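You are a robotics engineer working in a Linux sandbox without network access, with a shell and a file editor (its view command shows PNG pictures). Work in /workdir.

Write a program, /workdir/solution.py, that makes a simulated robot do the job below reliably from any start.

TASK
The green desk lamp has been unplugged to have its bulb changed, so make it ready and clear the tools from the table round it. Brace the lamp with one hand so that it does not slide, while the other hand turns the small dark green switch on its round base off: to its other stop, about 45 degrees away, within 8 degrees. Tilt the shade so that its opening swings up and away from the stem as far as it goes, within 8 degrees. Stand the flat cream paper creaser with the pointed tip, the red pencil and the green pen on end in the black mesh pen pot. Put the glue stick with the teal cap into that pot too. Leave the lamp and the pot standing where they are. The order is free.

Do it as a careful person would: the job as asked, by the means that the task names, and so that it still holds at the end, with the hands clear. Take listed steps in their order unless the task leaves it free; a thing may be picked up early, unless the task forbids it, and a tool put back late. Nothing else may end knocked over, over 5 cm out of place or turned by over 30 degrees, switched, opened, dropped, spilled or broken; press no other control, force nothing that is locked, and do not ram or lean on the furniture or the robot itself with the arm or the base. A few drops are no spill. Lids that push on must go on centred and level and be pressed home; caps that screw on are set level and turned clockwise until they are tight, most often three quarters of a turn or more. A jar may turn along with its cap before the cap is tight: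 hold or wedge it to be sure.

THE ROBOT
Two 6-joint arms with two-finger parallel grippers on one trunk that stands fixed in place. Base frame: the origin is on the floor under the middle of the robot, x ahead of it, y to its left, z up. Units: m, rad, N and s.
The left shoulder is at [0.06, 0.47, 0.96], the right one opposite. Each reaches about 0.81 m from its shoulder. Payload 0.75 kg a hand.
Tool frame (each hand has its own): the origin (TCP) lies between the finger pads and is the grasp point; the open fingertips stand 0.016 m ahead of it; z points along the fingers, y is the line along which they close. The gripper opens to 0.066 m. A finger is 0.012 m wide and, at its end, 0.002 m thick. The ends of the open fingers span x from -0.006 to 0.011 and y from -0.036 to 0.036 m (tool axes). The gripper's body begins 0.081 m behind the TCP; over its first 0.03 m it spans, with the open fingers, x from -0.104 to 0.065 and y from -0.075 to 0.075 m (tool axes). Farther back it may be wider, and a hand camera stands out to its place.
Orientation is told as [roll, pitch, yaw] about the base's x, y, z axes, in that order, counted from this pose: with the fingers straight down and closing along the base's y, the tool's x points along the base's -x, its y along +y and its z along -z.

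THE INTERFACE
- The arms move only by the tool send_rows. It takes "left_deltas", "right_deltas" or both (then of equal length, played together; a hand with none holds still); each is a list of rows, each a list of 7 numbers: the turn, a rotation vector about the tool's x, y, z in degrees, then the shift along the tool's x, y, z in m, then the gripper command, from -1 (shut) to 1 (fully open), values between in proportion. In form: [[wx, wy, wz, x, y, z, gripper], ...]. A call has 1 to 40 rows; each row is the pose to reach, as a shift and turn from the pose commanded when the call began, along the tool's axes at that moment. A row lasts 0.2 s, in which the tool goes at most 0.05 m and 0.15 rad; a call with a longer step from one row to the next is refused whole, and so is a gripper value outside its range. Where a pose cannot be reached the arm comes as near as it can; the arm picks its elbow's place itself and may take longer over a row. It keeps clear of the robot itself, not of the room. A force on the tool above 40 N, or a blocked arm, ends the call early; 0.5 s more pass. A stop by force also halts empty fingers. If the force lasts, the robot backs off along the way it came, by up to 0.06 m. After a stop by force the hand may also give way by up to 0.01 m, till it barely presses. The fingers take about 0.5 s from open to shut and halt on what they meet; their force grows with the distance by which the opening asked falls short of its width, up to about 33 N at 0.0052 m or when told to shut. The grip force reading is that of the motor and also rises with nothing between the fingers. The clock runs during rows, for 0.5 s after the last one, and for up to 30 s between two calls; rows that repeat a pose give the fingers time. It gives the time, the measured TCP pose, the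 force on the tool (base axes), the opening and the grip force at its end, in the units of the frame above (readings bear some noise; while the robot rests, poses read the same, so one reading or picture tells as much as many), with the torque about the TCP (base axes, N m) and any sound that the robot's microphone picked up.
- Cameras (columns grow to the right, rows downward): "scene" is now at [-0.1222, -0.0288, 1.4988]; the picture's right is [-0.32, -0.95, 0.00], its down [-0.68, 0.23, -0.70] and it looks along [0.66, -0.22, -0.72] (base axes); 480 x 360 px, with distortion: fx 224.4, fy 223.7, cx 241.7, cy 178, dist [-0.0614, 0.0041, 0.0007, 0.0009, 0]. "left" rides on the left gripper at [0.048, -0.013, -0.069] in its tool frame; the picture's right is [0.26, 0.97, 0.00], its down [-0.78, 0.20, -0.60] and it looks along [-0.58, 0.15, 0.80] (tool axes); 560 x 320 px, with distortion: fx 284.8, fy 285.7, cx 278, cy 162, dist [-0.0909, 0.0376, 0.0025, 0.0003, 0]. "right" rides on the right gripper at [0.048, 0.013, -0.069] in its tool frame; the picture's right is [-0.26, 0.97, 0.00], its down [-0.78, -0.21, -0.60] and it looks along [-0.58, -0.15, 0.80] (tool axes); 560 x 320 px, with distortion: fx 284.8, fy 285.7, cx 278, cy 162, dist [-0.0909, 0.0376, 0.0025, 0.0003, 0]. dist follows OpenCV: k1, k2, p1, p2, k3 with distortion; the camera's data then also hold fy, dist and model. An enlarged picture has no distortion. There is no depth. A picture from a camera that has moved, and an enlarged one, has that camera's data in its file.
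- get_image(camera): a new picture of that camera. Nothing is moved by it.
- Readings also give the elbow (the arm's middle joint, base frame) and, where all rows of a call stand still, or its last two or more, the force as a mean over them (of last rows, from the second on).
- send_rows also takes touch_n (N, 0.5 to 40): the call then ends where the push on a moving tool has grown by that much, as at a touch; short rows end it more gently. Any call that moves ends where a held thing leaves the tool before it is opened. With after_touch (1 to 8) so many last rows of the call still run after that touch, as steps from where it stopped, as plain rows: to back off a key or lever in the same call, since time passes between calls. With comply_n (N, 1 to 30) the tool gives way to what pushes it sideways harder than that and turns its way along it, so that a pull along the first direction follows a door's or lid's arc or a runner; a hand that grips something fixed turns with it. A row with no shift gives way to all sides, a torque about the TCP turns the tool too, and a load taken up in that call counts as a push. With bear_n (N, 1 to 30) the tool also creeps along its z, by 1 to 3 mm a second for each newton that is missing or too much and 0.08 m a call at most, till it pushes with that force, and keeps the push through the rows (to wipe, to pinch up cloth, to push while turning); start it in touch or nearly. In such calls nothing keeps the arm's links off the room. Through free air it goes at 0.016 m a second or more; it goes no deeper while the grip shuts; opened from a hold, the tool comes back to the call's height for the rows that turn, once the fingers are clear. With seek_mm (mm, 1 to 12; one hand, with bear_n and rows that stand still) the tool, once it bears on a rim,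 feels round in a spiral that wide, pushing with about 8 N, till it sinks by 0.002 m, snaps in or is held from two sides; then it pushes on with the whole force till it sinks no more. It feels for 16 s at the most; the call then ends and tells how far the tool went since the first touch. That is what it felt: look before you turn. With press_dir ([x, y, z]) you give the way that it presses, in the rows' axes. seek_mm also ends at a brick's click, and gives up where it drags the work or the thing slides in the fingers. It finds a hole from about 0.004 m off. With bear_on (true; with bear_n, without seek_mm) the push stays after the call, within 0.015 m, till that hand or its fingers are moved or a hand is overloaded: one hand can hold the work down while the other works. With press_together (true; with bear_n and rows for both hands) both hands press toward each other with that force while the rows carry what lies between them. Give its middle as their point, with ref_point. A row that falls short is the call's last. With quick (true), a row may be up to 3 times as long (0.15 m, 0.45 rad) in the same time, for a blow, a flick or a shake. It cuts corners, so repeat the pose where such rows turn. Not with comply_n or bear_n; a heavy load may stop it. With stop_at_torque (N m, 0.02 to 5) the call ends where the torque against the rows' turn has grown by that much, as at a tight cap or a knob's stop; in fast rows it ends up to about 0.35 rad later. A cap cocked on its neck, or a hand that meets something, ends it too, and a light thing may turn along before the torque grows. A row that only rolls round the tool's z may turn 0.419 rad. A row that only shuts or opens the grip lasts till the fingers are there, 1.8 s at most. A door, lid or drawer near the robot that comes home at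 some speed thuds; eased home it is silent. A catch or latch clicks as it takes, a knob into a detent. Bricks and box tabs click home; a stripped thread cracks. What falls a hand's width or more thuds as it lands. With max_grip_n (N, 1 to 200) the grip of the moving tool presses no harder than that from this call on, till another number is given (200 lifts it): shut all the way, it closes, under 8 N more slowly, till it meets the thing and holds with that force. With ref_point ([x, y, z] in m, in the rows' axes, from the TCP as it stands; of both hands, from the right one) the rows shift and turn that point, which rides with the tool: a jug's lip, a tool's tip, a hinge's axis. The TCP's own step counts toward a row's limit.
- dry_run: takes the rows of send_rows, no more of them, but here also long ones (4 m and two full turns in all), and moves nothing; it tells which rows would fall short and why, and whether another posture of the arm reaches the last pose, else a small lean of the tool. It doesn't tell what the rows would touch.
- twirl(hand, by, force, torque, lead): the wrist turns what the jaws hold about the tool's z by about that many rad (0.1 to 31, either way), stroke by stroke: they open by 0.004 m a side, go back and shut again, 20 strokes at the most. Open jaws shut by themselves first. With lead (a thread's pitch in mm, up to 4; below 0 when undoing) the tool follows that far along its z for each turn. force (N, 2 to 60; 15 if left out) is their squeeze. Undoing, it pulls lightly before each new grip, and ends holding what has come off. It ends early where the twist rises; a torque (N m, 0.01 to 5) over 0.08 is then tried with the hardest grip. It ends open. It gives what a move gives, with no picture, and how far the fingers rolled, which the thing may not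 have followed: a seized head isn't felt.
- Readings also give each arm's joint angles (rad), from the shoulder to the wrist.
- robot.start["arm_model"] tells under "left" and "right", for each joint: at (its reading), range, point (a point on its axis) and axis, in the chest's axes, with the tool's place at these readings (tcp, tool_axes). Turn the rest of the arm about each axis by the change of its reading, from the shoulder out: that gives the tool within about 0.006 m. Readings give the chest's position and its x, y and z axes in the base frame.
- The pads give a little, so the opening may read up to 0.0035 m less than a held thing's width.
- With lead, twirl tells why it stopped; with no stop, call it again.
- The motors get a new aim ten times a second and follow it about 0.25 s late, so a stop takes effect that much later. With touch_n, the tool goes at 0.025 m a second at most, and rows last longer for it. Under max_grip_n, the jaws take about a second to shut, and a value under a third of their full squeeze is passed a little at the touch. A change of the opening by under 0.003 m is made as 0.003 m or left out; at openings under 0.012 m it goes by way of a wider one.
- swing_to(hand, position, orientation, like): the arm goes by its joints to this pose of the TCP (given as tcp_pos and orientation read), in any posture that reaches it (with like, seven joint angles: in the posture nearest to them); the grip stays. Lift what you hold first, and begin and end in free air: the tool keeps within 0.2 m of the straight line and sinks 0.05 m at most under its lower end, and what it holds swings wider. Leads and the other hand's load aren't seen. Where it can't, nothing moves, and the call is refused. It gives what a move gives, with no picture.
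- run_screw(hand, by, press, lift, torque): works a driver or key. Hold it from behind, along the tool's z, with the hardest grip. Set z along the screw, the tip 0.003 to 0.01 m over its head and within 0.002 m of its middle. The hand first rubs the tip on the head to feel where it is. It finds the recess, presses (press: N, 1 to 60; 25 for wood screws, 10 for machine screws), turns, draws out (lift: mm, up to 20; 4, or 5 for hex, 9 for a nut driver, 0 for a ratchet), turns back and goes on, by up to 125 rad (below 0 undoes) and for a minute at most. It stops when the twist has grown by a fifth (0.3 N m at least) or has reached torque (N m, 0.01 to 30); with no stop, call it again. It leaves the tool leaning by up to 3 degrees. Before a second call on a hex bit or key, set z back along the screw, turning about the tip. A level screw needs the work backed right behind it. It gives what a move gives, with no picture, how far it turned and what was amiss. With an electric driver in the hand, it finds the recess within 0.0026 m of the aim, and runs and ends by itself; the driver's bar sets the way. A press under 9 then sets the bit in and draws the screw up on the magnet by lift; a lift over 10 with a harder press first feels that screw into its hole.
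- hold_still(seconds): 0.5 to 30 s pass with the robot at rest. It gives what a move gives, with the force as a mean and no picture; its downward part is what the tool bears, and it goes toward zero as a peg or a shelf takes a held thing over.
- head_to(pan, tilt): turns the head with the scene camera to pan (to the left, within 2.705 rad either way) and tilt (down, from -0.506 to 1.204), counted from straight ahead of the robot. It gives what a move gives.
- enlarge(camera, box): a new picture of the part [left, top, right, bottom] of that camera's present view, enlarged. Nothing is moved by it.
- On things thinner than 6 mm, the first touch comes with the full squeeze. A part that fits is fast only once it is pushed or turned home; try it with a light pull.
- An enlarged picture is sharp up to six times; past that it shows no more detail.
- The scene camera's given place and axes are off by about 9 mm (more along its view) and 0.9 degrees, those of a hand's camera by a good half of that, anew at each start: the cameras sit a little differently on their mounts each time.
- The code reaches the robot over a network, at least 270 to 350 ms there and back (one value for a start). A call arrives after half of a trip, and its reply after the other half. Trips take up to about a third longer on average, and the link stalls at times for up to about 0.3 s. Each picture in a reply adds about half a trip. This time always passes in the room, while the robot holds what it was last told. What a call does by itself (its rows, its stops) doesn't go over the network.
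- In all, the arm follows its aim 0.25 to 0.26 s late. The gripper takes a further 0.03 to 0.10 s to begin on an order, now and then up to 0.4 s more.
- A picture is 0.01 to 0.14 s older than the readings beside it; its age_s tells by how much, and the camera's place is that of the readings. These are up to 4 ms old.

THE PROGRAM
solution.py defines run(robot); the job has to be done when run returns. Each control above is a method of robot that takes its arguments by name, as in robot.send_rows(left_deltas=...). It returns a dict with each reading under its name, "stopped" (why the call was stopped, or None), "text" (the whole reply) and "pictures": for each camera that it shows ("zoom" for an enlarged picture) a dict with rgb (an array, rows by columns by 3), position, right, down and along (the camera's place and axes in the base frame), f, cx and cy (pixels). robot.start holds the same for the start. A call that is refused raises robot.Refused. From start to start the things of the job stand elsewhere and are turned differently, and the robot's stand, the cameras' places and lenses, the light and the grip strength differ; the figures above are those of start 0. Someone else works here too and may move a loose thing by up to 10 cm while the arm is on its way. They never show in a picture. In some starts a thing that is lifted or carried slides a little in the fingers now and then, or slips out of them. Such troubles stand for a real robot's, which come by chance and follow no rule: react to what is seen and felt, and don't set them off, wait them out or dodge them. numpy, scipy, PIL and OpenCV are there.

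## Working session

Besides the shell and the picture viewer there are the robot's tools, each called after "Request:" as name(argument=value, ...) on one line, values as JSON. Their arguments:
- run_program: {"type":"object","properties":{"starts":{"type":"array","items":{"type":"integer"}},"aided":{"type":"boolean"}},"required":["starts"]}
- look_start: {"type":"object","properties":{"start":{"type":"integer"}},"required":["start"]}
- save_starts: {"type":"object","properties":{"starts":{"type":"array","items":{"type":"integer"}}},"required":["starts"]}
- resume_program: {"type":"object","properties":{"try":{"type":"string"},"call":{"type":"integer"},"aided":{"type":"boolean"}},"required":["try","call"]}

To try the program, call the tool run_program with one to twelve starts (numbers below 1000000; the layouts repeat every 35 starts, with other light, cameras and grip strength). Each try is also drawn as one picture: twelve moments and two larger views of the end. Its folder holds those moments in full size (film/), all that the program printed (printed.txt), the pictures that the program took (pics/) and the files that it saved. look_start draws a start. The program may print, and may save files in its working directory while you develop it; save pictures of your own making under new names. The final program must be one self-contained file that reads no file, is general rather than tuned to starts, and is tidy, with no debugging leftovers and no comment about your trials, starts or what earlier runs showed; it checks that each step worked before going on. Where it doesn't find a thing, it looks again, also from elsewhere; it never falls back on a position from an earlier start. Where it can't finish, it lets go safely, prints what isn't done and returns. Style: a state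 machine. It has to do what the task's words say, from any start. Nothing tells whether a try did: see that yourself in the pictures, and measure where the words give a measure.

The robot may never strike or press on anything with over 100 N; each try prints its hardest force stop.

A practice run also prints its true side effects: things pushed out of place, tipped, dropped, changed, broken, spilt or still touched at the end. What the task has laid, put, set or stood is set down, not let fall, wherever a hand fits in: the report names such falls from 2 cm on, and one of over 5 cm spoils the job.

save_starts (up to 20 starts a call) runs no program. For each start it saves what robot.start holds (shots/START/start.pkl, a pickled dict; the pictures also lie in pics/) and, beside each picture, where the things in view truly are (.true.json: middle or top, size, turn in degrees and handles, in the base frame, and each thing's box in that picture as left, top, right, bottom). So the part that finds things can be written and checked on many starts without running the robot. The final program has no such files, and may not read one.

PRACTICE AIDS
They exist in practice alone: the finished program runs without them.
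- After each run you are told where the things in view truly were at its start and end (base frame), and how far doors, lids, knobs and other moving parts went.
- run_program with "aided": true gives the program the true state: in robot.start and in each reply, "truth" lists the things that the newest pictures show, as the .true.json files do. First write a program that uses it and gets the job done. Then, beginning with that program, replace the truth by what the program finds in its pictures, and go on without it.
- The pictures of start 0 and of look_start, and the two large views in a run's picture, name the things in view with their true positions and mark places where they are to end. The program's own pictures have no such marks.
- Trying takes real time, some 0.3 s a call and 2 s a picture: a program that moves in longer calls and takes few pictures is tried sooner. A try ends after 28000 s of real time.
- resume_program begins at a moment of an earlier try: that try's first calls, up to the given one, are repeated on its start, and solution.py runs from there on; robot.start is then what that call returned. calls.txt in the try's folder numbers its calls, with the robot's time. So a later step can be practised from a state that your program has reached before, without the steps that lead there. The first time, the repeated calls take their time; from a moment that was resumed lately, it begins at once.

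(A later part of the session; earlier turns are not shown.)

```bash
cd /workdir; wc -l src/*.py dev/*.py; cat src/30_things.py
```

```text
   136 src/10_geometry.py
   327 src/20_views.py
   428 src/30_things.py
   196 src/40_planning.py
   215 src/50_arm.py
   287 src/60_plans.py
   363 src/70_job.py
    38 dev/ba.py
    28 dev/common.py
    18 dev/e1.py
    21 dev/e2.py
    56 dev/e3.py
    10 dev/e4.py
    19 dev/e5.py
    23 dev/e6.py
    16 dev/fake.py
    16 dev/g.py
    45 dev/g1.py
    17 dev/g2.py
    20 dev/g3.py
    15 dev/j1.py
    23 dev/j2.py
    12 dev/j3.py
    21 dev/j4.py
     8 dev/j5.py
    20 dev/l1.py
    16 dev/lampmoves.py
    81 dev/lib0.py
    55 dev/off.py
     9 dev/p1.py
    15 dev/p2.py
    13 dev/p3.py
    40 dev/pot1.py
    14 dev/pot2.py
    81 dev/rec.py
    31 dev/reg.py
    60 dev/reg2.py
     9 dev/rp.py
    11 dev/s1.py
    10 dev/s2.py
    16 dev/s3.py
    15 dev/s4.py
    26 dev/snap.py
     8 dev/sub.py
    23 dev/t1.py
     8 dev/t10.py
    16 dev/t11.py
    12 dev/t12.py
    44 dev/t2.py
    11 dev/t3.py
    14 dev/t4.py
    55 dev/t5.py
     8 dev/t6.py
     8 dev/t7.py
    10 dev/t8.py
    11 dev/t9.py
     5 dev/tr.py
  3113 total


# ---------------------------------------------------------------- outlines

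def outline_rows(points, colour, depth, tangent=0.0, outward=0.0, radius=0.0):
    """Places where a colour should end: beside a tangent by a radius, or in an outward direction.

    Sizes are given in mm; depth is how far the colour reaches inward from there.
    """
    rows = np.zeros((len(points), 12))
    rows[:, :3], rows[:, 3:6], rows[:, 6:9] = np.array(points) / 1000, tangent, outward
    rows[:, 9], rows[:, 10], rows[:, 11] = np.divide(radius, 1000), np.divide(depth, 1000), colour
    return rows


def flanks(start, end, radii, colour, count):
    """Both sides of a cone."""
    share = (np.arange(count) + 0.5) / count
    points, radius = start + share[:, None] * np.subtract(end, start), np.interp(share, [0, 1], np.broadcast_to(radii, 2))
    return np.concatenate([outline_rows(points, colour, radius, way * np.subtract(end, start), radius=radius) for way in (1, -1)])


def circle(height, radius, colour, depth, count, way=1):
    """A circle round the z axis with the colour inside it (way 1) or outside it (way -1)."""
    spokes = ring(0, 1, count)
    return outline_rows(radius * spokes + height * UP, colour, depth, outward=way * spokes)


def band(start, end, radius, colour, count):
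    """A coloured stretch of a rod that lies along x."""
    ends = outline_rows([(start, 0, 0), (end, 0, 0)], colour, 8, outward=[(-1, 0, 0), (1, 0, 0)])
    return np.r_[flanks((start, 0, 0), (end, 0, 0), radius, colour, count), ends]


def contrast(view, outline, origins, axes, reach):
    """For each pose and each row of the outline, how much the colour drops there; NaN if unseen."""
    points, tangent, outward = (outline[:, k:k + 3] @ np.swapaxes(axes, -1, -2) for k in (0, 3, 6))
    points = points + origins[:, None]
    rays = unit(points - view.position)
    across = unit(np.cross(tangent, rays) + outward - rays * (outward * rays).sum(-1, keepdims=True) + 1e-9)
    radius, depth, colour = outline[:, 9:10], outline[:, 10:11], outline[:, 11]
    return (view.colour_at(points + across * (radius - np.minimum(reach, depth)), colour)
            - view.colour_at(points + across * (radius + reach), colour))


def likeness(views, outline, origins, axes, reach):
    """How well an outline at each of these poses fits the pictures, summed over them."""
    axes = np.broadcast_to(axes, (len(origins), 3, 3))
    return np.concatenate([sum(np.nansum(contrast(view, outline, origins[k:k + 2000], axes[k:k + 2000], reach), 1) for view in views)
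                           for k in range(0, len(origins), 2000)]) / len(outline)


def evidence(views, outline, origin, axes):
    """The mean contrast over what is seen of an outline, and how many whole outlines that amounts to."""
    drops = np.array([contrast(view, outline, origin[None], axes[None], 0.0025) for view in views])
    seen = np.isfinite(drops).sum()
    return np.nansum(drops) / max(seen, 1), seen / len(outline)


def climb(score, guess, spread, reaches=(0.004, 0.003, 0.002, 0.002, 0.0015, 0.0015, 0.0012, 0.0012)):
    """The parameters near a guess at which score(parameters, reach) is highest."""
    rng = np.random.default_rng(0)
    guess, shape = np.array(guess, float), np.diag(np.square(spread))
    for reach in reaches:
        trials = rng.multivariate_normal(guess, shape, 60 * len(guess))
        trials[0] = guess
        best = trials[np.argsort(-score(trials, reach))[:6 * len(guess)]]
        step = best.mean(0) - guess
        guess, shape = guess + step, 0.1 * shape + np.atleast_2d(np.cov(best.T)) + 0.5 * np.outer(step, step)
    return guess


def best_apart(trials, scores, spacing, count):
    """The best few trials that differ from each other by more than the spacing."""
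    trials, chosen = trials[np.argsort(-scores)[:500]], []
    while len(trials) and len(chosen) < count:
        chosen.append(trials[0])
        trials = trials[np.any(np.abs(trials - trials[0]) > spacing, 1)]
    return chosen


def search(score, trials, spread, count=4):
    """The best parameters: the most promising trials are each refined."""
    peaks = np.array([climb(score, trial, spread) for trial in best_apart(trials, score(trials, 0.004), 3 * np.array(spread), count)])
    return peaks[score(peaks, 0.002).argmax()]


def sight(views, outline, poses, trials, spread, cost=lambda trials: 0, count=4):
    """The pose of a family that fits the pictures best, with the evidence for it."""
    def score(values, reach):
        return likeness(views, outline, *poses(values), reach) - cost(values)

    if len(trials) > 3000:
        trials = trials[np.argsort(cost(trials) - likeness(views, outline[::3], *poses(trials), 0.004))[:3000]]
    return sighting(views, outline, poses, search(score, trials, spread, count))


def sighting(views, outline, poses, values):
    centre, axes = (part[0] for part in poses(values[None]))
    clarity, seen = evidence(views, outline, centre, axes)
    return SimpleNamespace(values=values, centre=centre, axes=axes, clarity=clarity, seen=seen)


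def scatter(spreads, count):
    """Trials strewn round zero, with zero itself first."""
    return np.random.default_rng(0).normal(size=(count, len(spreads))) * spreads * (np.arange(count) > 0)[:, None]


def spots(view, colour, z, step=4):
    """Where the patches of a colour in a picture would be, if they were at this height."""
    rows, columns = np.nonzero(blur(np.nan_to_num(view.colours[colour]), 1.5)[::step, ::step] > 0.35)
    return view.on_level(step * np.c_[columns, rows], z) if len(rows) else np.zeros((0, 3))


def on_table(xy, height=0.0):
    return np.c_[xy[:, :2], np.full(len(xy), TABLE + height)]


# ---------------------------------------------------------------- the things

class Lamp:
    """The desk lamp. Its own x points the way the shade swings; angles count from the stops to reach."""

    STEM = np.array([(0, 0, 55), (-3.5, 0.3, 133), (-13.4, 1.7, 203), (-22.9, 5, 263), (-25.1, 4.2, 303), (-17.1, 2.7, 348)])
    SHADE = np.array([(0, 19.8), (40.2, 23.8), (58.5, 40.8), (72.2, 44), (113.2, 53.9)])
    LEVER = np.array([(0, 2.8), (39, 3.7)])
    # For each moving part: its pivot, its axis, and its own axes (z along the part) when at the stop.
    HINGES = {"shade": (np.array([0, 0, 0.375]), np.array([0, 1.0, 0]), about_y(-0.611) @ about_z(0.497) @ about_y(np.pi - 0.602)),
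              "switch": (np.array([0.013, -0.0663, 0.024]), heading(-2.182), about_z(-0.611) @ about_y(1.083))}
    BASE = np.r_[circle(1, 85.5, LAMP_GREEN, 20, 40), circle(13.5, 85.5, LAMP_GREEN, 20, 40)]
    STALK = np.concatenate([flanks(a, b, 6, LAMP_GREEN, 4) for a, b in zip(STEM, STEM[1:])])
    OUTLINES = {"shade": np.concatenate([circle(t, r, LAMP_GREEN, 15, n) for (t, r), n in zip(SHADE[::2], (12, 24, 48))]
                                        + [flanks(t * UP, u * UP, (r, s), LAMP_GREEN, 6) for (t, r), (u, s) in (SHADE[:2], SHADE[3:])]),
                "switch": np.r_[flanks(2 * UP, 36 * UP, (2.6, 3.5), DARK_GREEN, 10), outline_rows([39 * UP], DARK_GREEN, 6, outward=UP)]}

    def __init__(self):
        self.place, self.found = np.zeros(5), False
        self.angles = {"shade": np.radians(36), "switch": np.radians(45)}

    def frame(self, place=None):
        """A place holds x, y, yaw and a tilt about x and y: the stiff cord may prop up one side of the base."""
        place = self.place if place is None else place
        tilt = place[..., 3:5] @ np.eye(3)[:2]
        return place[..., :3] * [1, 1, 0] + np.multiply.outer(TABLE + 0.0855 * length(tilt), UP), turn(tilt) @ about_z(place[..., 2])

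    def part_frame(self, part, angle=None, place=None):
        origin, axes = self.frame(place)
        pivot, axis, at_stop = self.HINGES[part]
        return origin + axes @ pivot, axes @ turn(np.multiply.outer(self.angles[part] if angle is None else angle, axis)) @ at_stop

    def hinge(self, part):
        return self.frame()[1] @ self.HINGES[part][1]

    def part_cones(self, part, angle=None):
        origin, axes = self.part_frame(part, angle)
        profile = (self.SHADE if part == "shade" else self.LEVER) / 1000
        return [(origin + t * axes[:, 2], origin + u * axes[:, 2], r, s) for (t, r), (u, s) in zip(profile, profile[1:])]

    def base_cones(self):
        origin, axes = self.frame()
        return [(origin + low * axes[:, 2], origin + high * axes[:, 2], r, s)
                for low, high, r, s in ((0, 0.0135, 0.0855, 0.0855), (0.0135, 0.025, 0.0855, 0.062), (0.025, 0.058, 0.027, 0.012))]

    def stem_cones(self):
        origin, axes = self.frame()
        points = origin + self.STEM @ axes.T / 1000
        return [(a, b, 0.006, 0.006) for a, b in zip(points, points[1:])]

    def cones(self):
        return self.base_cones() + self.stem_cones() + self.part_cones("shade") + self.part_cones("switch")

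    def score(self, views, trials, reach):
        """Trials hold a place and the angle of the shade."""
        place = trials[:, :5]
        return (likeness(views, self.BASE, *self.frame(place), reach) + likeness(views, self.STALK, *self.frame(place), reach)
                + likeness(views, self.OUTLINES["shade"], *self.part_frame("shade", trials[:, 5], place), 1.5 * reach)
                + likeness(views, self.OUTLINES["switch"], *self.part_frame("switch", None, place), reach) - 2 * length(place[:, 3:]))

    def find(self, views):
        """Look for its base wherever the first view shows its colour. Tells whether it was found."""
        centres = spots(views[0], LAMP_GREEN, TABLE + 0.02, 6)
        if len(centres) == 0:
            return False
        centre = search(lambda xy, reach: likeness(views[:1], self.BASE, on_table(xy), np.eye(3), 2 * reach), centres[:, :2], [0.004] * 2, 1)
        if evidence(views[:1], self.BASE, at_height(centre, TABLE), np.eye(3))[0] < 0.3:
            return False
        tilts = np.r_[np.zeros((1, 2)), ring(0, 0.022, 6)[:, :2], ring(0, 0.05, 12)[:, :2]]
        yaw, tilt = combinations(np.arange(-np.pi, np.pi, 0.05), np.arange(len(tilts)))
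        trials = np.c_[np.tile(centre, (len(yaw), 1)), yaw, tilts[tilt], np.full(len(yaw), self.angles["shade"])]
        best = search(partial(self.score, views), trials, [0.003, 0.003, 0.07, 0.015, 0.015, 0.04], 6)
        self.place, self.found = best[:5], True
        return True

    def track(self, views):
        """Refine where the lamp stands. Tells whether it is still about there."""
        start, spread = np.r_[self.place, self.angles["shade"]], np.array([0.003, 0.003, 0.03, 0.005, 0.005, 0.05])
        self.place = climb(lambda trials, reach: self.score(views, trials, reach) - 0.01 * length((trials - start) / spread) ** 2, start, spread)[:5]
        clarity, seen = evidence(views, self.BASE, *self.frame())
        return clarity > 0.3 or seen < 0.2

    def offset(self, view, spread):
        """By how much the lamp seems shifted to a hand's camera."""
        parts = [(np.r_[self.BASE, self.STALK], *self.frame())] + [(self.OUTLINES[part], *self.part_frame(part)) for part in self.angles]

        def score(shifts, reach):
            return (sum(likeness([view], outline, origin + shifts, axes, reach * spread / 0.003) for outline, origin, axes in parts)
                    - 0.003 * (length(shifts) / spread) ** 2)

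        return climb(score, np.zeros(3), [spread] * 3)

    def measure(self, part, views):
        """Measure a part's angle, allowing for a small error in its pivot. Tells whether the pictures show it."""
        spread = {"shade": 0.005, "switch": 0.0025}[part]

        def poses(trials):
            pivot, axes = self.part_frame(part, trials[:, 0])
            return pivot + trials[:, 1:], axes

        trials = np.array(combinations(np.radians(np.arange(-9.0, 60, 3)), *[np.array([-spread, 0, spread])] * 3)).T
        best = sight(views, self.OUTLINES[part], poses, trials, [0.04] + [spread / 2] * 3,
                     lambda trials: 0.005 * (length(trials[:, 1:]) / spread) ** 2 + ramp(trials[:, 0], -0.14, -0.7))
        if best.clarity * best.seen < 0.3:
            return False
        self.angles[part] = best.values[0]
        return True


class Pot:
    RADIUS, HEIGHT, FLOOR = 0.04, 0.098, 0.004
    OUTLINE = np.r_[circle(2, 39, GREY, 8, 36), circle(96, 40, GREY, 1.5, 24), circle(96, 36.5, GREY, 1.5, 24, -1),
                    flanks(0 * UP, 96 * UP, 39, GREY, 8)]

    def __init__(self):
        self.centre, self.found = np.zeros(3), False

    def cones(self):
        return [(self.centre, self.centre + self.HEIGHT * UP, self.RADIUS, self.RADIUS)]

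    def hidden(self, view):
        return evidence([view], self.OUTLINE, self.centre, np.eye(3))[1] < 0.6

    def wall_distance(self, points):
        offset = points - self.centre
        return np.hypot(length(offset[..., :2]) - self.RADIUS + 0.002, np.maximum(offset[..., 2] - self.HEIGHT + 0.002, 0)) - 0.002

    def find(self, views):
        """Look for the pot near where it was, or else all over the table. Tells whether it was found."""
        around, extent = (self.centre[:2], [0.13, 0.13]) if self.found else (np.array([0.48, 0.0]), [0.3, 0.5])
        trials = around + np.array(combinations(*[np.arange(-half, half, 0.004) for half in extent])).T
        best = sight(views, self.OUTLINE, lambda xy: (on_table(xy), about_z(0 * xy[:, 0])), trials, [0.002] * 2,
                     lambda xy: 0.03 * self.found * ramp(length(xy - around), 0.005, 0.02))
        if best.clarity < 0.14 or best.seen < 0.5:
            return False
        if best.seen > 0.7 or length(best.centre - self.centre) > 0.02:
            self.centre = best.centre
        self.found = True
        return True


class Tool:
    """A thing for the pot: a rod along its own x, with its width along y. Its place is "table", "hand", "pot" or None."""

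    def __init__(self, name, size, holds, colour, colour_at, outline, stands=False):
        """Sizes in mm. It can be gripped at the holds along it; its main colour is centred on colour_at."""
        self.name, self.colour, self.colour_at, self.outline, self.stands = name, colour, colour_at / 1000, outline, stands
        (self.length, self.width, self.thickness), self.holds = np.array(size) / 1000, np.array(holds) / 1000
        self.place, self.centre, self.axes = None, np.zeros(3), np.eye(3)

    def put(self, place, centre, axes):
        self.place, self.centre, self.axes = place, centre, axes

    def ends(self):
        return self.centre + np.outer([-0.5, 0.5], self.length * self.axes[:, 0])

    def upright(self):
        return self.axes[2, 0] > 0.7

    def cones(self):
        return [(*self.ends(), self.width / 2, self.width / 2)]

    def balls(self, centre, axes):
        radius = max(self.thickness / 2, 0.0035)
        reaches = np.array([self.length, self.width]) / 2 - radius
        places = np.array(combinations(*[np.linspace(-reach, reach, int(1.8 + 2 * reach / (0.008 + radius))) for reach in reaches])).T
        return np.c_[centre + places @ axes[:, :2].T, np.full(len(places), radius)]

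    def resting(self, trials, upright):
        """Poses on the table for rows of x, y and yaw."""
        if upright:
            return on_table(trials, self.length / 2), about_z(trials[:, 2]) @ about_y(-np.pi / 2)
        return on_table(trials, self.thickness / 2), about_z(trials[:, 2])

    def sight_on_table(self, views, background=None):
        """The likeliest pose on the table, wherever the first view shows its colour and the background doesn't."""
        found = [SimpleNamespace(clarity=0, seen=0)]
        for upright in (False, True)[:1 + self.stands]:
            marks = spots(views[0], self.colour, TABLE + (self.length / 2 + self.colour_at if upright else self.thickness / 2))
            marks = marks[np.all((marks[:, :2] > TableMap.LOW) & (marks[:, :2] < TableMap.HIGH), 1)]
            if background and len(marks):
                marks = marks[~(background.colour_at(marks[:, None], self.colour)[:, 0] > 0.25)]
            if len(marks):
                index, yaw = combinations(np.arange(0, len(marks), 1 + len(marks) // 1500), [0.0] if upright else np.arange(0, 2 * np.pi, 0.09))
                trials = np.c_[(marks[index] - (not upright) * self.colour_at * heading(yaw))[:, :2], yaw]
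                best = sight(views, self.outline, partial(self.resting, upright=upright), trials, [0.003, 0.003, 0.04], count=6)
                if background:
                    best.clarity -= max(0, np.prod(evidence([background], self.outline, best.centre, best.axes)))
                best.clarity *= 1.15 if upright else 1
                found.append(best)
        return max(found, key=lambda one: one.clarity * one.seen)

    def sight_nearby(self, views):
        """The likeliest pose on the table close to the present one."""
        upright, spreads = self.upright(), np.array([0.006, 0.006, 0.05])
        start = np.r_[self.centre[:2], bearing(self.axes[:, 1]) - np.pi / 2]
        return sight(views, self.outline, lambda steps: self.resting(start + steps * [1, 1, not upright], upright),
                     scatter(spreads, 1500), spreads / 3, lambda steps: 0.005 * length(steps / spreads) ** 2)

    def sight_in_grip(self, scene, hand, tcp, axes, grip):
        """The likeliest pose in the fingers, where it may have slid or swivelled from its last pose in the grip.

        A pose scores by the length of edge that it explains. Trials hold three shifts and two turns
        in the grip, and by how much the whole hand seems shifted to the scene camera.
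        """
        spreads = np.array([0.01, 0.002, 0.004, 0.2, 0.02, 0.003, 0.003, 0.003])
        frame = np.array([grip[1][:, 0], [0, 1, 0], np.cross(grip[1][:, 0], [0, 1, 0])])
        lengthwise = np.abs(self.outline[:, 6]) < 0.5

        def poses(steps):
            swivel = turn(steps[:, 3:5] @ frame[1:])
            centres = PADS + np.einsum("nij,nj->ni", swivel, grip[0] - PADS + steps[:, :3] @ frame)
            return tcp + centres @ axes.T, axes @ swivel @ grip[1]

        def explained(view, centres, tool_axes, reach, usual_distance, least):
            rays = centres[:, None] + self.outline[:, :3] @ np.swapaxes(tool_axes, 1, 2) - view.position
            slant = np.where(lengthwise, length(np.cross(unit(rays), tool_axes[:, None, :, 0])), 1)
            weight = slant * usual_distance / np.maximum(length(rays), 0.05)
            return np.nansum((contrast(view, self.outline, centres, tool_axes, reach) - least) * weight, 1) / len(self.outline)

        def score(steps, reach):
            centres, tool_axes = poses(steps)
            cost = np.log1p((steps[:, :4] / spreads[:4] * [3, 1, 1, 3]) ** 2).sum(1) + length(steps[:, 4:] / spreads[4:]) ** 2 / 2
            return (explained(scene, centres + steps[:, 5:], tool_axes, reach, length(tcp - scene.position), 0.05)
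                    + explained(hand, centres, tool_axes, 0.6 * reach, 0.07, 0.3) - 0.015 * cost)

        trials = np.r_[scatter(spreads / 3, 1000), scatter(spreads * [1.5, 0.5, 1, 1.5, 0.5, 0.5, 0.5, 0.5], 5000)]
        fine = np.array([0.002, 0.001, 0.0015, 0.03, 0.01, 0.002, 0.002, 0.002])
        still, moved = climb(score, 0 * fine, fine / [2, 1, 1, 3, 1, 1, 1, 1]), search(score, trials, fine)
        gain = np.diff(score(np.array([still, moved]), 0.002))[0]
        return sighting([scene, hand], self.outline, poses, moved if gain > (0.07 if self.stands else 0.045) else still)

    def sight_in_pot(self, views, pot):
        """The likeliest pose in the pot, either end up: by where its foot stands and where it passes the rim's level."""
        room, rng = Pot.RADIUS - 0.002 - self.thickness / 2, np.random.default_rng(0)

        def poses(trials, way):
            along = unit(np.c_[trials[:, 2:4] - trials[:, :2], np.full(len(trials), Pot.HEIGHT - Pot.FLOOR)])
            across = unit(np.cross(along, heading(trials[:, 4])))
            foot = pot.centre + np.c_[trials[:, :2], np.full(len(trials), Pot.FLOOR)]
            return foot + along * self.length / 2, np.stack([way * along, across, way * np.cross(along, across)], -1)

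        def cost(trials):
            return 20 * np.maximum(length(trials[:, :4].reshape(-1, 2, 2)) - room, 0).sum(1)

        places = room * rng.uniform(size=(6000, 2, 1)) ** 0.3 * heading(rng.uniform(0, 2 * np.pi, (6000, 2)))[..., :2]
        trials = np.c_[places.reshape(-1, 4), rng.uniform(0, np.pi, len(places))]
        found = [sight(views, self.outline, partial(poses, way=way), trials, [0.004, 0.004, 0.002, 0.002, 0.4], cost, 3) for way in (1, -1)]
        return max(found, key=lambda one: one.clarity * one.seen)


def the_tools():
    """In the order in which they go into the pot: the short ones first, so that they stay out of the hand's way."""
    blade = np.array([(x, y * np.interp(x, [52, 85], [11, 1]), 0) for x in np.arange(-80, 81, 10) for y in (-1, 1)])
    creaser = np.r_[outline_rows(blade, WHITE, np.abs(blade[:, 1]), outward=np.sign(blade) * [0, 1, 0]),
                    outline_rows([(-85, y, 0) for y in (-6, -2, 2, 6)], WHITE, 10, outward=(-1, 0, 0))]
    return [Tool("glue stick", (97, 25, 25), (-35, 36), TEAL, 29, np.r_[flanks((-46, 0, 0), (6, 0, 0), 12, WHITE, 6),
                                                              flanks((10, 0, 0), (46, 0, 0), 12.3, TEAL, 7),
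                                                              circle(0, 12, TEAL, 10, 12)[:, [2, 0, 1, 5, 3, 4, 8, 6, 7, 9, 10, 11]]
                                                              + 0.045 * np.eye(12)[0]], stands=True),
            Tool("pen", (142, 10.4, 10), (-48, -38, 36, 46), PEN_GREEN, -21, np.r_[band(-62, 20, 5, PEN_GREEN, 10), band(20, 55, 4.8, BLACK, 4)]),
            Tool("paper creaser", (170, 22, 5), (-60, -45, 42), WHITE, -15, creaser),
            Tool("pencil", (172, 7.6, 7.4), (-56, -42, 42, 58), RED, 4, np.r_[band(-63, 71, 3.7, RED, 14), band(-76, -64, 3.7, WHITE, 1)])]


def grown(cones, margin):
    return [(start - margin * unit(end - start), end + margin * unit(end - start), start_radius + margin, end_radius + margin)
            for start, end, start_radius, end_radius in cones]


def cone_corners(start, end, start_radius, end_radius):
    """Points whose hull is a cone."""
    along = unit(end - start)
    spokes = turn(np.outer(np.linspace(0, 2 * np.pi, 16, endpoint=False), along)) @ unit(np.cross(along, [0.3, 0.9, 0.01]))
    return np.r_[start + start_radius * spokes, end + end_radius * spokes]


class Clutter:
    """The room taken by the pale things on the table (cord, plug, bottles), carved out of several pictures."""

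    CELL, HEIGHT, LOOP_HEIGHT, LOOP_REACH, SPECK = 0.005, 0.17, 0.11, 0.21, 15

    def __init__(self, views, known_cones, lamp):
        self.low = np.r_[TableMap.LOW, TABLE + self.CELL]
        axes = [np.arange(low, high, self.CELL) for low, high in zip(self.low, np.r_[TableMap.HIGH, TABLE + self.HEIGHT])]
        points = np.stack(np.meshgrid(*axes, indexing="ij"), -1)
        votes = np.array([self.vote(view, points.reshape(len(points), -1, 3), known_cones, 0.08 if k else 0.3) for k, view in enumerate(views)])
        votes = votes.reshape(-1, *points.shape[:-1])
        possible, count = (votes >= 0).all(0), votes.sum(0)
        standing = np.logical_and.accumulate(possible & (count >= 2), 2)
        loop = (length((points - lamp)[..., :2]) < self.LOOP_REACH) & (points[..., 2] < TABLE + self.LOOP_HEIGHT)
        taken = standing | binary_propagation(standing & loop, np.ones((3, 3, 3)), possible & loop & (count + votes[0] >= 3))
        pieces = label(taken, np.ones((3, 3, 3)))[0]
        self.taken = taken & (np.bincount(pieces.ravel()) > self.SPECK)[pieces]
        self.distances = distance_transform_edt(~self.taken) * self.CELL

    @staticmethod
    def vote(view, points, known_cones, least):
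        """1 where a picture shows something pale, -1 where it shows something else, 0 where it can't tell."""
        bare = View(view.picture, view.position, view.axes, view.clear.copy()).hide([cone_corners(*cone) for cone in grown(known_cones, 0.002)])
        pale = (np.nan_to_num(np.maximum(view.colours[WHITE], view.colours[TEAL])) > least).astype(np.uint8)
        pale = cv2.morphologyEx(pale, cv2.MORPH_OPEN, np.ones((3, 3), np.uint8))
        marks = cv2.dilate(pale, np.ones((3, 3), np.uint8)) + cv2.dilate(pale | (1 - bare.clear), np.ones((7, 7), np.uint8))
        marks, seen = bare.resample(points, marks)
        return (marks.astype(np.int8) - 1) * (seen & ((points - view.position) @ view.axes[:, 2] > 0.05))

    def distance(self, points):
        index = (points - self.low) / self.CELL
        inside = np.clip(np.round(index), 0, np.array(self.distances.shape) - 1).astype(int)
        return np.hypot(self.distances[inside[..., 0], inside[..., 1], inside[..., 2]], length(index - inside) * self.CELL)
```

```bash
cd /workdir; cat src/70_job.py
```

```text
# ---------------------------------------------------------------- the job

class Job:
    """The state machine. Each state is a method that returns the next state, or None at the end."""

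    ATTEMPTS = 7
    CLOSE_ENOUGH = {"switch": np.radians(6), "shade": np.radians(5.5)}

    def __init__(self, robot):
        self.rig = Rig(robot)
        self.desk = Desk(self.rig)
        self.lamp, self.pot, self.arms = self.desk.lamp, self.desk.pot, self.desk.arms
        self.tools = {tool.name: tool for tool in self.desk.tools}
        # The glue stick goes first: it stands near the lamp and is easily knocked over.
        self.attempts = dict.fromkeys(["glue stick", "switch", "shade", "pen", "paper creaser", "pencil"], 0)
        self.task, self.plan, self.grasp = None, None, None
        self.failed, self.setbacks = None, 0

    def run(self):
        state = self.calibrate
        while state:
            try:
                state = state()
            except Trouble as trouble:
                print(f"Setback in {state.__name__}: {trouble}.")
                self.failed, self.setbacks = state, self.setbacks + 1
                state = self.recover if self.setbacks < 6 else self.give_up if self.setbacks == 6 else self.report

    @property
    def tool(self):
        return self.tools.get(self.task)

    def done(self, task):
        return self.tools[task].place == "pot" if task in self.tools else self.lamp.angles[task] < self.CLOSE_ENOUGH[task]

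    # Moves and looks that several states use

    def go(self, arm, q):
        """Move through free air."""
        arm.follow(self.desk.space(arm).route(arm.joints(), q), 0.25)

    def carry(self, q):
        arm, grip = self.grasp.arm, self.grasp.grip
        space = self.desk.space(arm, None, self.tool, grip)
        arm.follow(space.route(arm.joints(), q, partial(self.desk.drop_risk, arm, grip)), 0.18)

    def withdraw(self, arm):
        """Let go, and take the hand away from what it worked on and out of the scene camera's view."""
        if arm.holds():
            arm.set_opening(arm.opening() + GOING)
        arm.back_off()
        if travel(arm.joints(), HOME) > 0.05:
            self.go(arm, HOME)
        if not arm.anchored:
            arm.anchor()

    def look(self, arm, target, distance, direction):
        self.go(arm, self.desk.plan_look(arm, np.array(target), distance, direction).q[0])
        if arm.opening() < MAX_OPENING - 0.01:
            arm.set_opening(MAX_OPENING)
        if not self.rig.calibration.matches[arm.side]:
            self.rig.calibration.fit_fingertips(arm.side, self.rig.picture(arm.name))
        return self.rig.hand_look(arm)

    def look_round(self, find):
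        """Look with the hands' cameras from one place after another, till find(views) succeeds."""
        for arm in self.arms:
            places = ((0.4, 0.35, 0.2), (0.4, 0.08, 0.0), (0.62, 0.15, 0.3))
            found = any(find([self.look(arm, (x, y * arm.side, TABLE), 0.36 if self.lamp.found else 0.58, (ahead, -0.4 * arm.side, -1))])
                        for x, y, ahead in places)
            self.withdraw(arm)
            if found:
                return True
        return False

    def pot_close_up(self):
        return self.rig.close_up([ring(self.pot.centre, 0.14), ring(self.pot.centre + 0.2 * UP, 0.08)])

    def part_close_up(self, part):
        if part == "switch":
            return self.rig.close_up(ring(self.lamp.frame()[0] + 0.02 * UP, 0.11))
        return self.rig.close_up(ring(self.lamp.part_frame("shade")[0] - 0.05 * UP, 0.15))

    def locate(self, tool, table_views, pot_views=()):
        """Decide from the pictures whether a tool is on the table or in the pot. Tells whether it was seen."""
        outside = tool.sight_on_table(table_views, self.desk.background)
        plain = outside.clarity > 0.5 and outside.seen > 0.5 and length((outside.centre - self.pot.centre)[:2]) > Pot.RADIUS
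        inside = None if plain and tool.place == "table" else tool.sight_in_pot(pot_views or table_views, self.pot)
        if plain and (inside is None or outside.clarity > inside.clarity + 0.2):
            tool.put("table", outside.centre, outside.axes)
        elif pot_views and inside.clarity > (0.2 if tool.place == "pot" else 0.3):
            tool.put("pot", inside.centre, inside.axes)
        else:
            tool.place = None
        return tool.place is not None

    def survey(self, hand_views=(), pot_view=None):
        """Find the lamp, the pot and the tools again, those in the pot only if there is a view into it."""
        table = self.desk.table = TableMap(self.rig.tiles([0.17, 0.72], [-0.5, 0.0, 0.5]))
        views, stood = [table, *hand_views], self.pot.centre
        if not (self.desk.clutter and self.lamp.track(views + [self.part_close_up("shade")])):
            views_of_lamp = views + [self.rig.calibration.scene_view(self.rig.overview)]
            if not self.lamp.find(views_of_lamp) and not self.look_round(lambda more: self.lamp.find(more + views_of_lamp)):
                raise Trouble("the lamp is not to be seen")
        if not self.pot.find([table]):
            self.pot.found = False
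            if not self.pot.find([table]) and not self.look_round(self.pot.find):
                raise Trouble("the pot is not to be seen")
        self.lamp.measure("shade", [self.part_close_up("shade")])
        pot_views = [self.pot_close_up(), pot_view] if pot_view else []
        for tool in self.desk.tools:
            if tool.place == "pot" and not pot_view:
                tool.centre = tool.centre + self.pot.centre - stood
            else:
                self.locate(tool, [table] + pot_views[1:] * (tool.place != "table"), pot_views)

    def survey_with_pot(self):
        arm = min(self.arms, key=lambda arm: length(shoulder(arm.side) - self.pot.centre))
        self.withdraw(self.desk.other(arm))
        view = self.look(arm, self.pot.centre + 0.08 * UP, 0.27, (0, -0.35 * arm.side, -1))
        self.withdraw(arm)
        self.survey(pot_view=view)

    def sight_lamp(self, arm, low):
        """Look at the lamp from close by, at its base if low. Gives by how much it seems shifted to that hand."""
        before = self.lamp.place.copy()
        hand = self.rig.hand_look(arm)
        if not self.lamp.track([self.part_close_up("switch")] + [hand] * low) or length((self.lamp.place - before)[:2]) > 0.012:
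            raise Trouble("the lamp has been moved")
        return self.lamp.offset(hand, 0.002 if low else 0.005)

    def sight_grip(self, more_points=np.zeros((0, 3))):
        """See how the tool lies in the fingers now. Gives the scene camera's view."""
        arm, tool = self.grasp.arm, self.tool
        if not arm.holds():
            raise Trouble(f"the {tool.name} is no longer in the fingers")
        hand = self.rig.hand_look(arm).unmasked()
        tcp, axes = arm.pose()
        scene = self.rig.close_up(np.r_[ring(tcp + axes @ self.grasp.grip[0], 0.13), more_points])
        found = tool.sight_in_grip(scene, hand, tcp, axes, self.grasp.grip)
        if found.clarity > 0.25 and length(tool.balls(found.centre, found.axes) - tool.balls(*self.held_pose())).max() > 0.006:
            self.grasp.grip = relative(tcp, axes, found.centre, found.axes)
        return scene

    def held_pose(self):
        tcp, axes = self.grasp.arm.pose()
        return tcp + axes @ self.grasp.grip[0], axes @ self.grasp.grip[1]

    def sight_grip_and_pot(self):
        scene = self.sight_grip(ring(self.pot.centre, 0.14))
        if not self.pot.find([scene]) and not self.pot.hidden(scene):
            raise Trouble("the pot is not to be seen")

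    # States: getting ready and choosing

    def calibrate(self):
        for arm in self.arms:
            arm.follow([arm.joints(), HOME], free=False)
            arm.anchor()
        self.rig.map_table()
        self.survey()
        looks, base = [], self.lamp.frame()[0]
        for arm in self.arms:
            for target, direction in (((0.36, 0.32 * arm.side, TABLE), (0.15, 0, -1)),
                                      (base + (0, 0.07 * arm.side, 0), (-0.1, -0.8 * arm.side, -1)),
                                      (base + (-0.07, 0.05 * arm.side, 0), (0.7, -0.2 * arm.side, -1))):
                looks.append((self.look(arm, target, 0.3, direction), arm.side, arm.read_joints(), self.rig.calibration.play[arm.side]))
            self.withdraw(arm)
        if not all(self.rig.calibration.matches.values()):
            raise Trouble("a hand's pictures don't match the table")
        views = [View(view.picture, *self.rig.calibration.hand_pose(side, q, play=play), view.clear) for view, side, q, play in looks]
        self.survey(views)
        known = self.lamp.cones() + self.pot.cones() + self.desk.tool_cones("table")
        self.desk.clutter = Clutter([self.desk.table] + views, known, self.lamp.frame()[0])
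        tools = grown(self.desk.tool_cones("table"), 0.008)
        self.desk.background = self.desk.table.unmasked().hide([cone_corners(*cone) for cone in tools])
        self.desk.footholds = np.array([end for cone in known for end in cone[:2] if end[2] < TABLE + 0.015])
        return self.choose

    def review(self):
        for arm in self.arms:
            self.withdraw(arm)
        self.survey()
        return self.choose

    def choose(self):
        """Take the next task in order; one that keeps failing lets the others go first."""
        left = [task for task, count in self.attempts.items() if count < self.ATTEMPTS and not self.done(task)]
        if not left:
            return self.report
        self.task, self.setbacks = min(left, key=lambda task: self.attempts[task] // 3), 0
        self.attempts[self.task] += 1
        if self.tool is None:
            return self.brace
        return self.reach if self.tool.place else self.search

    def search(self):
        tool = self.tool
        self.survey_with_pot()
        if not tool.place and not self.look_round(partial(self.locate, tool)):
            self.attempts[self.task] += 2
            raise Trouble(f"the {tool.name} is not to be seen")
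        return self.reach if tool.place == "table" else self.choose

    # States: the lamp

    def brace(self):
        self.plan = self.desk.plan_braced_push(self.task)
        brace, planned = self.plan.brace, self.lamp.frame()[0]
        arm = brace.arm
        arm.set_opening(0.045)
        self.go(arm, brace.q[0])
        shift = self.sight_lamp(arm, low=True) + self.lamp.frame()[0] - planned
        arm.way_out = [-HOVER * brace.axes[:, 2]]
        arm.line(brace.tcps[-1] + shift, brace.axes, settle=True)
        arm.set_opening(0.0)
        if not 0.005 < arm.opening() < 0.018:
            raise Trouble("the fingers missed the stem")
        return self.push

    def push(self):
        push, arm = self.plan.push, self.plan.push.arm
        arm.set_opening(0.0)
        self.go(arm, push.q[0])
        shift = self.sight_lamp(arm, low=self.task == "switch")
        tcps = self.desk.push_path(self.task, push.axes[None], push.offsets[None], push.overlaps[None], 5)[0][0] + shift
        q = solve_line(arm.side, tcps, push.axes)[0]
        arm.way_out = [-HOVER * push.axes[:, 2]]
        arm.line(tcps[1], push.axes, settle=True)
        arm.way_out.insert(0, 2.5 * PUSHES[self.task][1] * unit(tcps[2] - tcps[-1]))
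        arm.press_along(np.r_[q[3:], q[-1:]])
        arm.back_off()
        return self.check_part

    def check_part(self):
        """Measure the part's angle; if it doesn't show, look at it along its hinge."""
        arm, part = self.plan.push.arm, self.task
        hand = self.rig.hand_look(arm)
        self.withdraw(arm)
        if not self.lamp.measure(part, [hand, self.part_close_up(part)]):
            self.withdraw(self.desk.other(arm))
            pivot, hinge = self.lamp.part_frame(part)[0], self.lamp.hinge(part)
            hand = self.look(arm, pivot, 0.22, np.sign(hinge @ (pivot - shoulder(arm.side))) * hinge - 0.7 * UP)
            self.withdraw(arm)
            self.lamp.measure(part, [hand, self.part_close_up(part)])
        return self.review

    # States: the tools

    def reach(self):
        tool = self.tool
        self.grasp = self.desk.plan_grasp(tool)
        arm = self.grasp.arm
        arm.set_opening(tool.width + COMING)
        self.go(arm, self.grasp.q[0])
        hand = self.rig.hand_look(arm)
        found = tool.sight_nearby([hand, hand, self.rig.close_up(ring(tool.centre, 0.13))])
        if found.clarity < 0.45 or length(found.centre - tool.centre) > 0.015:
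            raise Trouble(f"the {tool.name} is not where it was")
        tool.put("table", found.centre, found.axes)
        return self.take

    def take(self):
        tool, arm = self.tool, self.grasp.arm
        tcp, axes = hand_for(self.grasp.grip, tool.centre, tool.axes)
        arm.way_out = [-HOVER * axes[:, 2]]
        arm.line(tcp - 0.008 * axes[:, 2] + 0.002 * UP, axes, settle=True)
        arm.line(tcp - 0.002 * UP * (tool.thickness < 0.012), axes, 0.03, free=False)
        arm.set_opening(0.0)
        if not tool.thickness - 0.005 < arm.opening() < tool.width + 0.004 or not arm.holds():
            raise Trouble(f"the fingers missed the {tool.name}")
        tool.place, arm.way_out = "hand", self.desk.plan_lift(arm, tool, self.grasp.grip)
        arm.back_off()
        self.sight_grip()
        return self.put_down if self.grasp.takers else self.aim

    def aim(self):
        """Bring the tool over the pot, and keep correcting till both are seen where the plan has them."""
        tool, arm, near = self.tool, self.grasp.arm, None
        for _ in range(5):
            self.plan = best_of(self.desk.gentlest_insert(arm, tool, self.grasp.grip, finely=True, near=near),
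                                f"there is no way into the pot with the {tool.name}")
            pot, grip, near = self.pot.centre, self.grasp.grip, self.plan.q[0]
            self.carry(near)
            self.sight_grip_and_pot()
            slid = length(tool.balls(*grip) - tool.balls(*self.grasp.grip)).max()
            if length(self.pot.centre - pot) < 0.008 and slid < 0.008:
                foot = self.plan.axes.T @ (self.plan.feet - self.plan.tcps[3])
                moved = self.grasp.grip[0] + self.grasp.grip[1] @ grip[1].T @ (foot - grip[0]) - foot
                self.plan.tcps = self.plan.tcps + self.pot.centre - pot - self.plan.axes @ moved
                return self.insert
        raise Trouble(f"the {tool.name} doesn't stay over the pot")

    def insert(self):
        tool, arm, plan = self.tool, self.grasp.arm, self.plan
        arm.line(plan.tcps[0] - 0.01 * plan.upward, plan.axes, settle=True)
        arm.way_out = [plan.tcps[0] - plan.tcps[3]]
        arm.line(plan.tcps[3], plan.axes, 0.06, free=False)
        self.sight_grip_and_pot()
        tool.put("hand", *self.held_pose())
        foot = min(tool.ends(), key=lambda end: end[2])
        if length((foot - self.pot.centre)[:2]) > Pot.RADIUS - 0.002 or foot[2] > plan.feet[2] + 0.018:
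            raise Trouble(f"the {tool.name} did not go down into the pot")
        return self.release

    def release(self):
        tool, arm, plan = self.tool, self.grasp.arm, self.plan
        tool.place = "pot"
        arm.way_out = [plan.tcps[5] - plan.tcps[4], 0.04 * UP]
        arm.set_opening(tool.width + GOING)
        arm.back_off()
        return self.check_pot

    def check_pot(self):
        self.survey_with_pot()
        return self.choose

    def put_down(self):
        tool, arm, takers = self.tool, self.grasp.arm, self.grasp.takers
        self.grasp.takers = ()
        plan = best_of(self.desk.plan_put_down(arm, tool, self.grasp.grip, takers), f"there is no room to lay the {tool.name} down")
        self.carry(plan.q[-1])
        self.sight_grip()
        tcp, axes = hand_for(self.grasp.grip, plan.centre, plan.tool_axes)
        arm.line(tcp + 0.015 * UP, axes, settle=True)
        arm.way_out = [0.06 * UP]
        arm.line(tcp, axes, 0.03, free=False)
        tool.put("table", plan.centre, plan.tool_axes)
        arm.way_out = [-HOVER * axes[:, 2]]
        arm.set_opening(tool.width + GOING)
        return self.review

    # States: setbacks and the end

    def recover(self):
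        """Set down what is held, come clear of everything and look afresh."""
        self.rig.call("hold_still", seconds=1.0)
        if self.tool and self.tool.place == "hand":
            if self.grasp.arm.holds():
                self.grasp.arm.back_off()
                return self.put_down if self.grasp.takers or self.failed == self.put_down or self.setbacks > 2 else self.aim
            self.tool.place = None
        return self.review if self.desk.clutter else self.calibrate

    def give_up(self):
        for arm in self.arms:
            if self.tool and self.tool.place == "hand" and arm is self.grasp.arm:
                tcp, axes = arm.pose()
                lowest = (tcp + self.tool.balls(*self.grasp.grip)[:, :3] @ axes.T)[:, 2].min()
                arm.line(tcp - (lowest - TABLE - self.tool.thickness / 2) * UP, speed=0.04, free=False)
                self.tool.place, arm.way_out = None, [0.08 * UP]
            self.withdraw(arm)
        return self.report

    def report(self):
        undone = [f"the {task} is not {'in the pot' if task in self.tools else 'at its stop'}" for task in self.attempts if not self.done(task)]
        print("Not done: " + "; ".join(undone) + "." if undone else "The job is done.")


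def run(robot):
    Job(robot).run()
```

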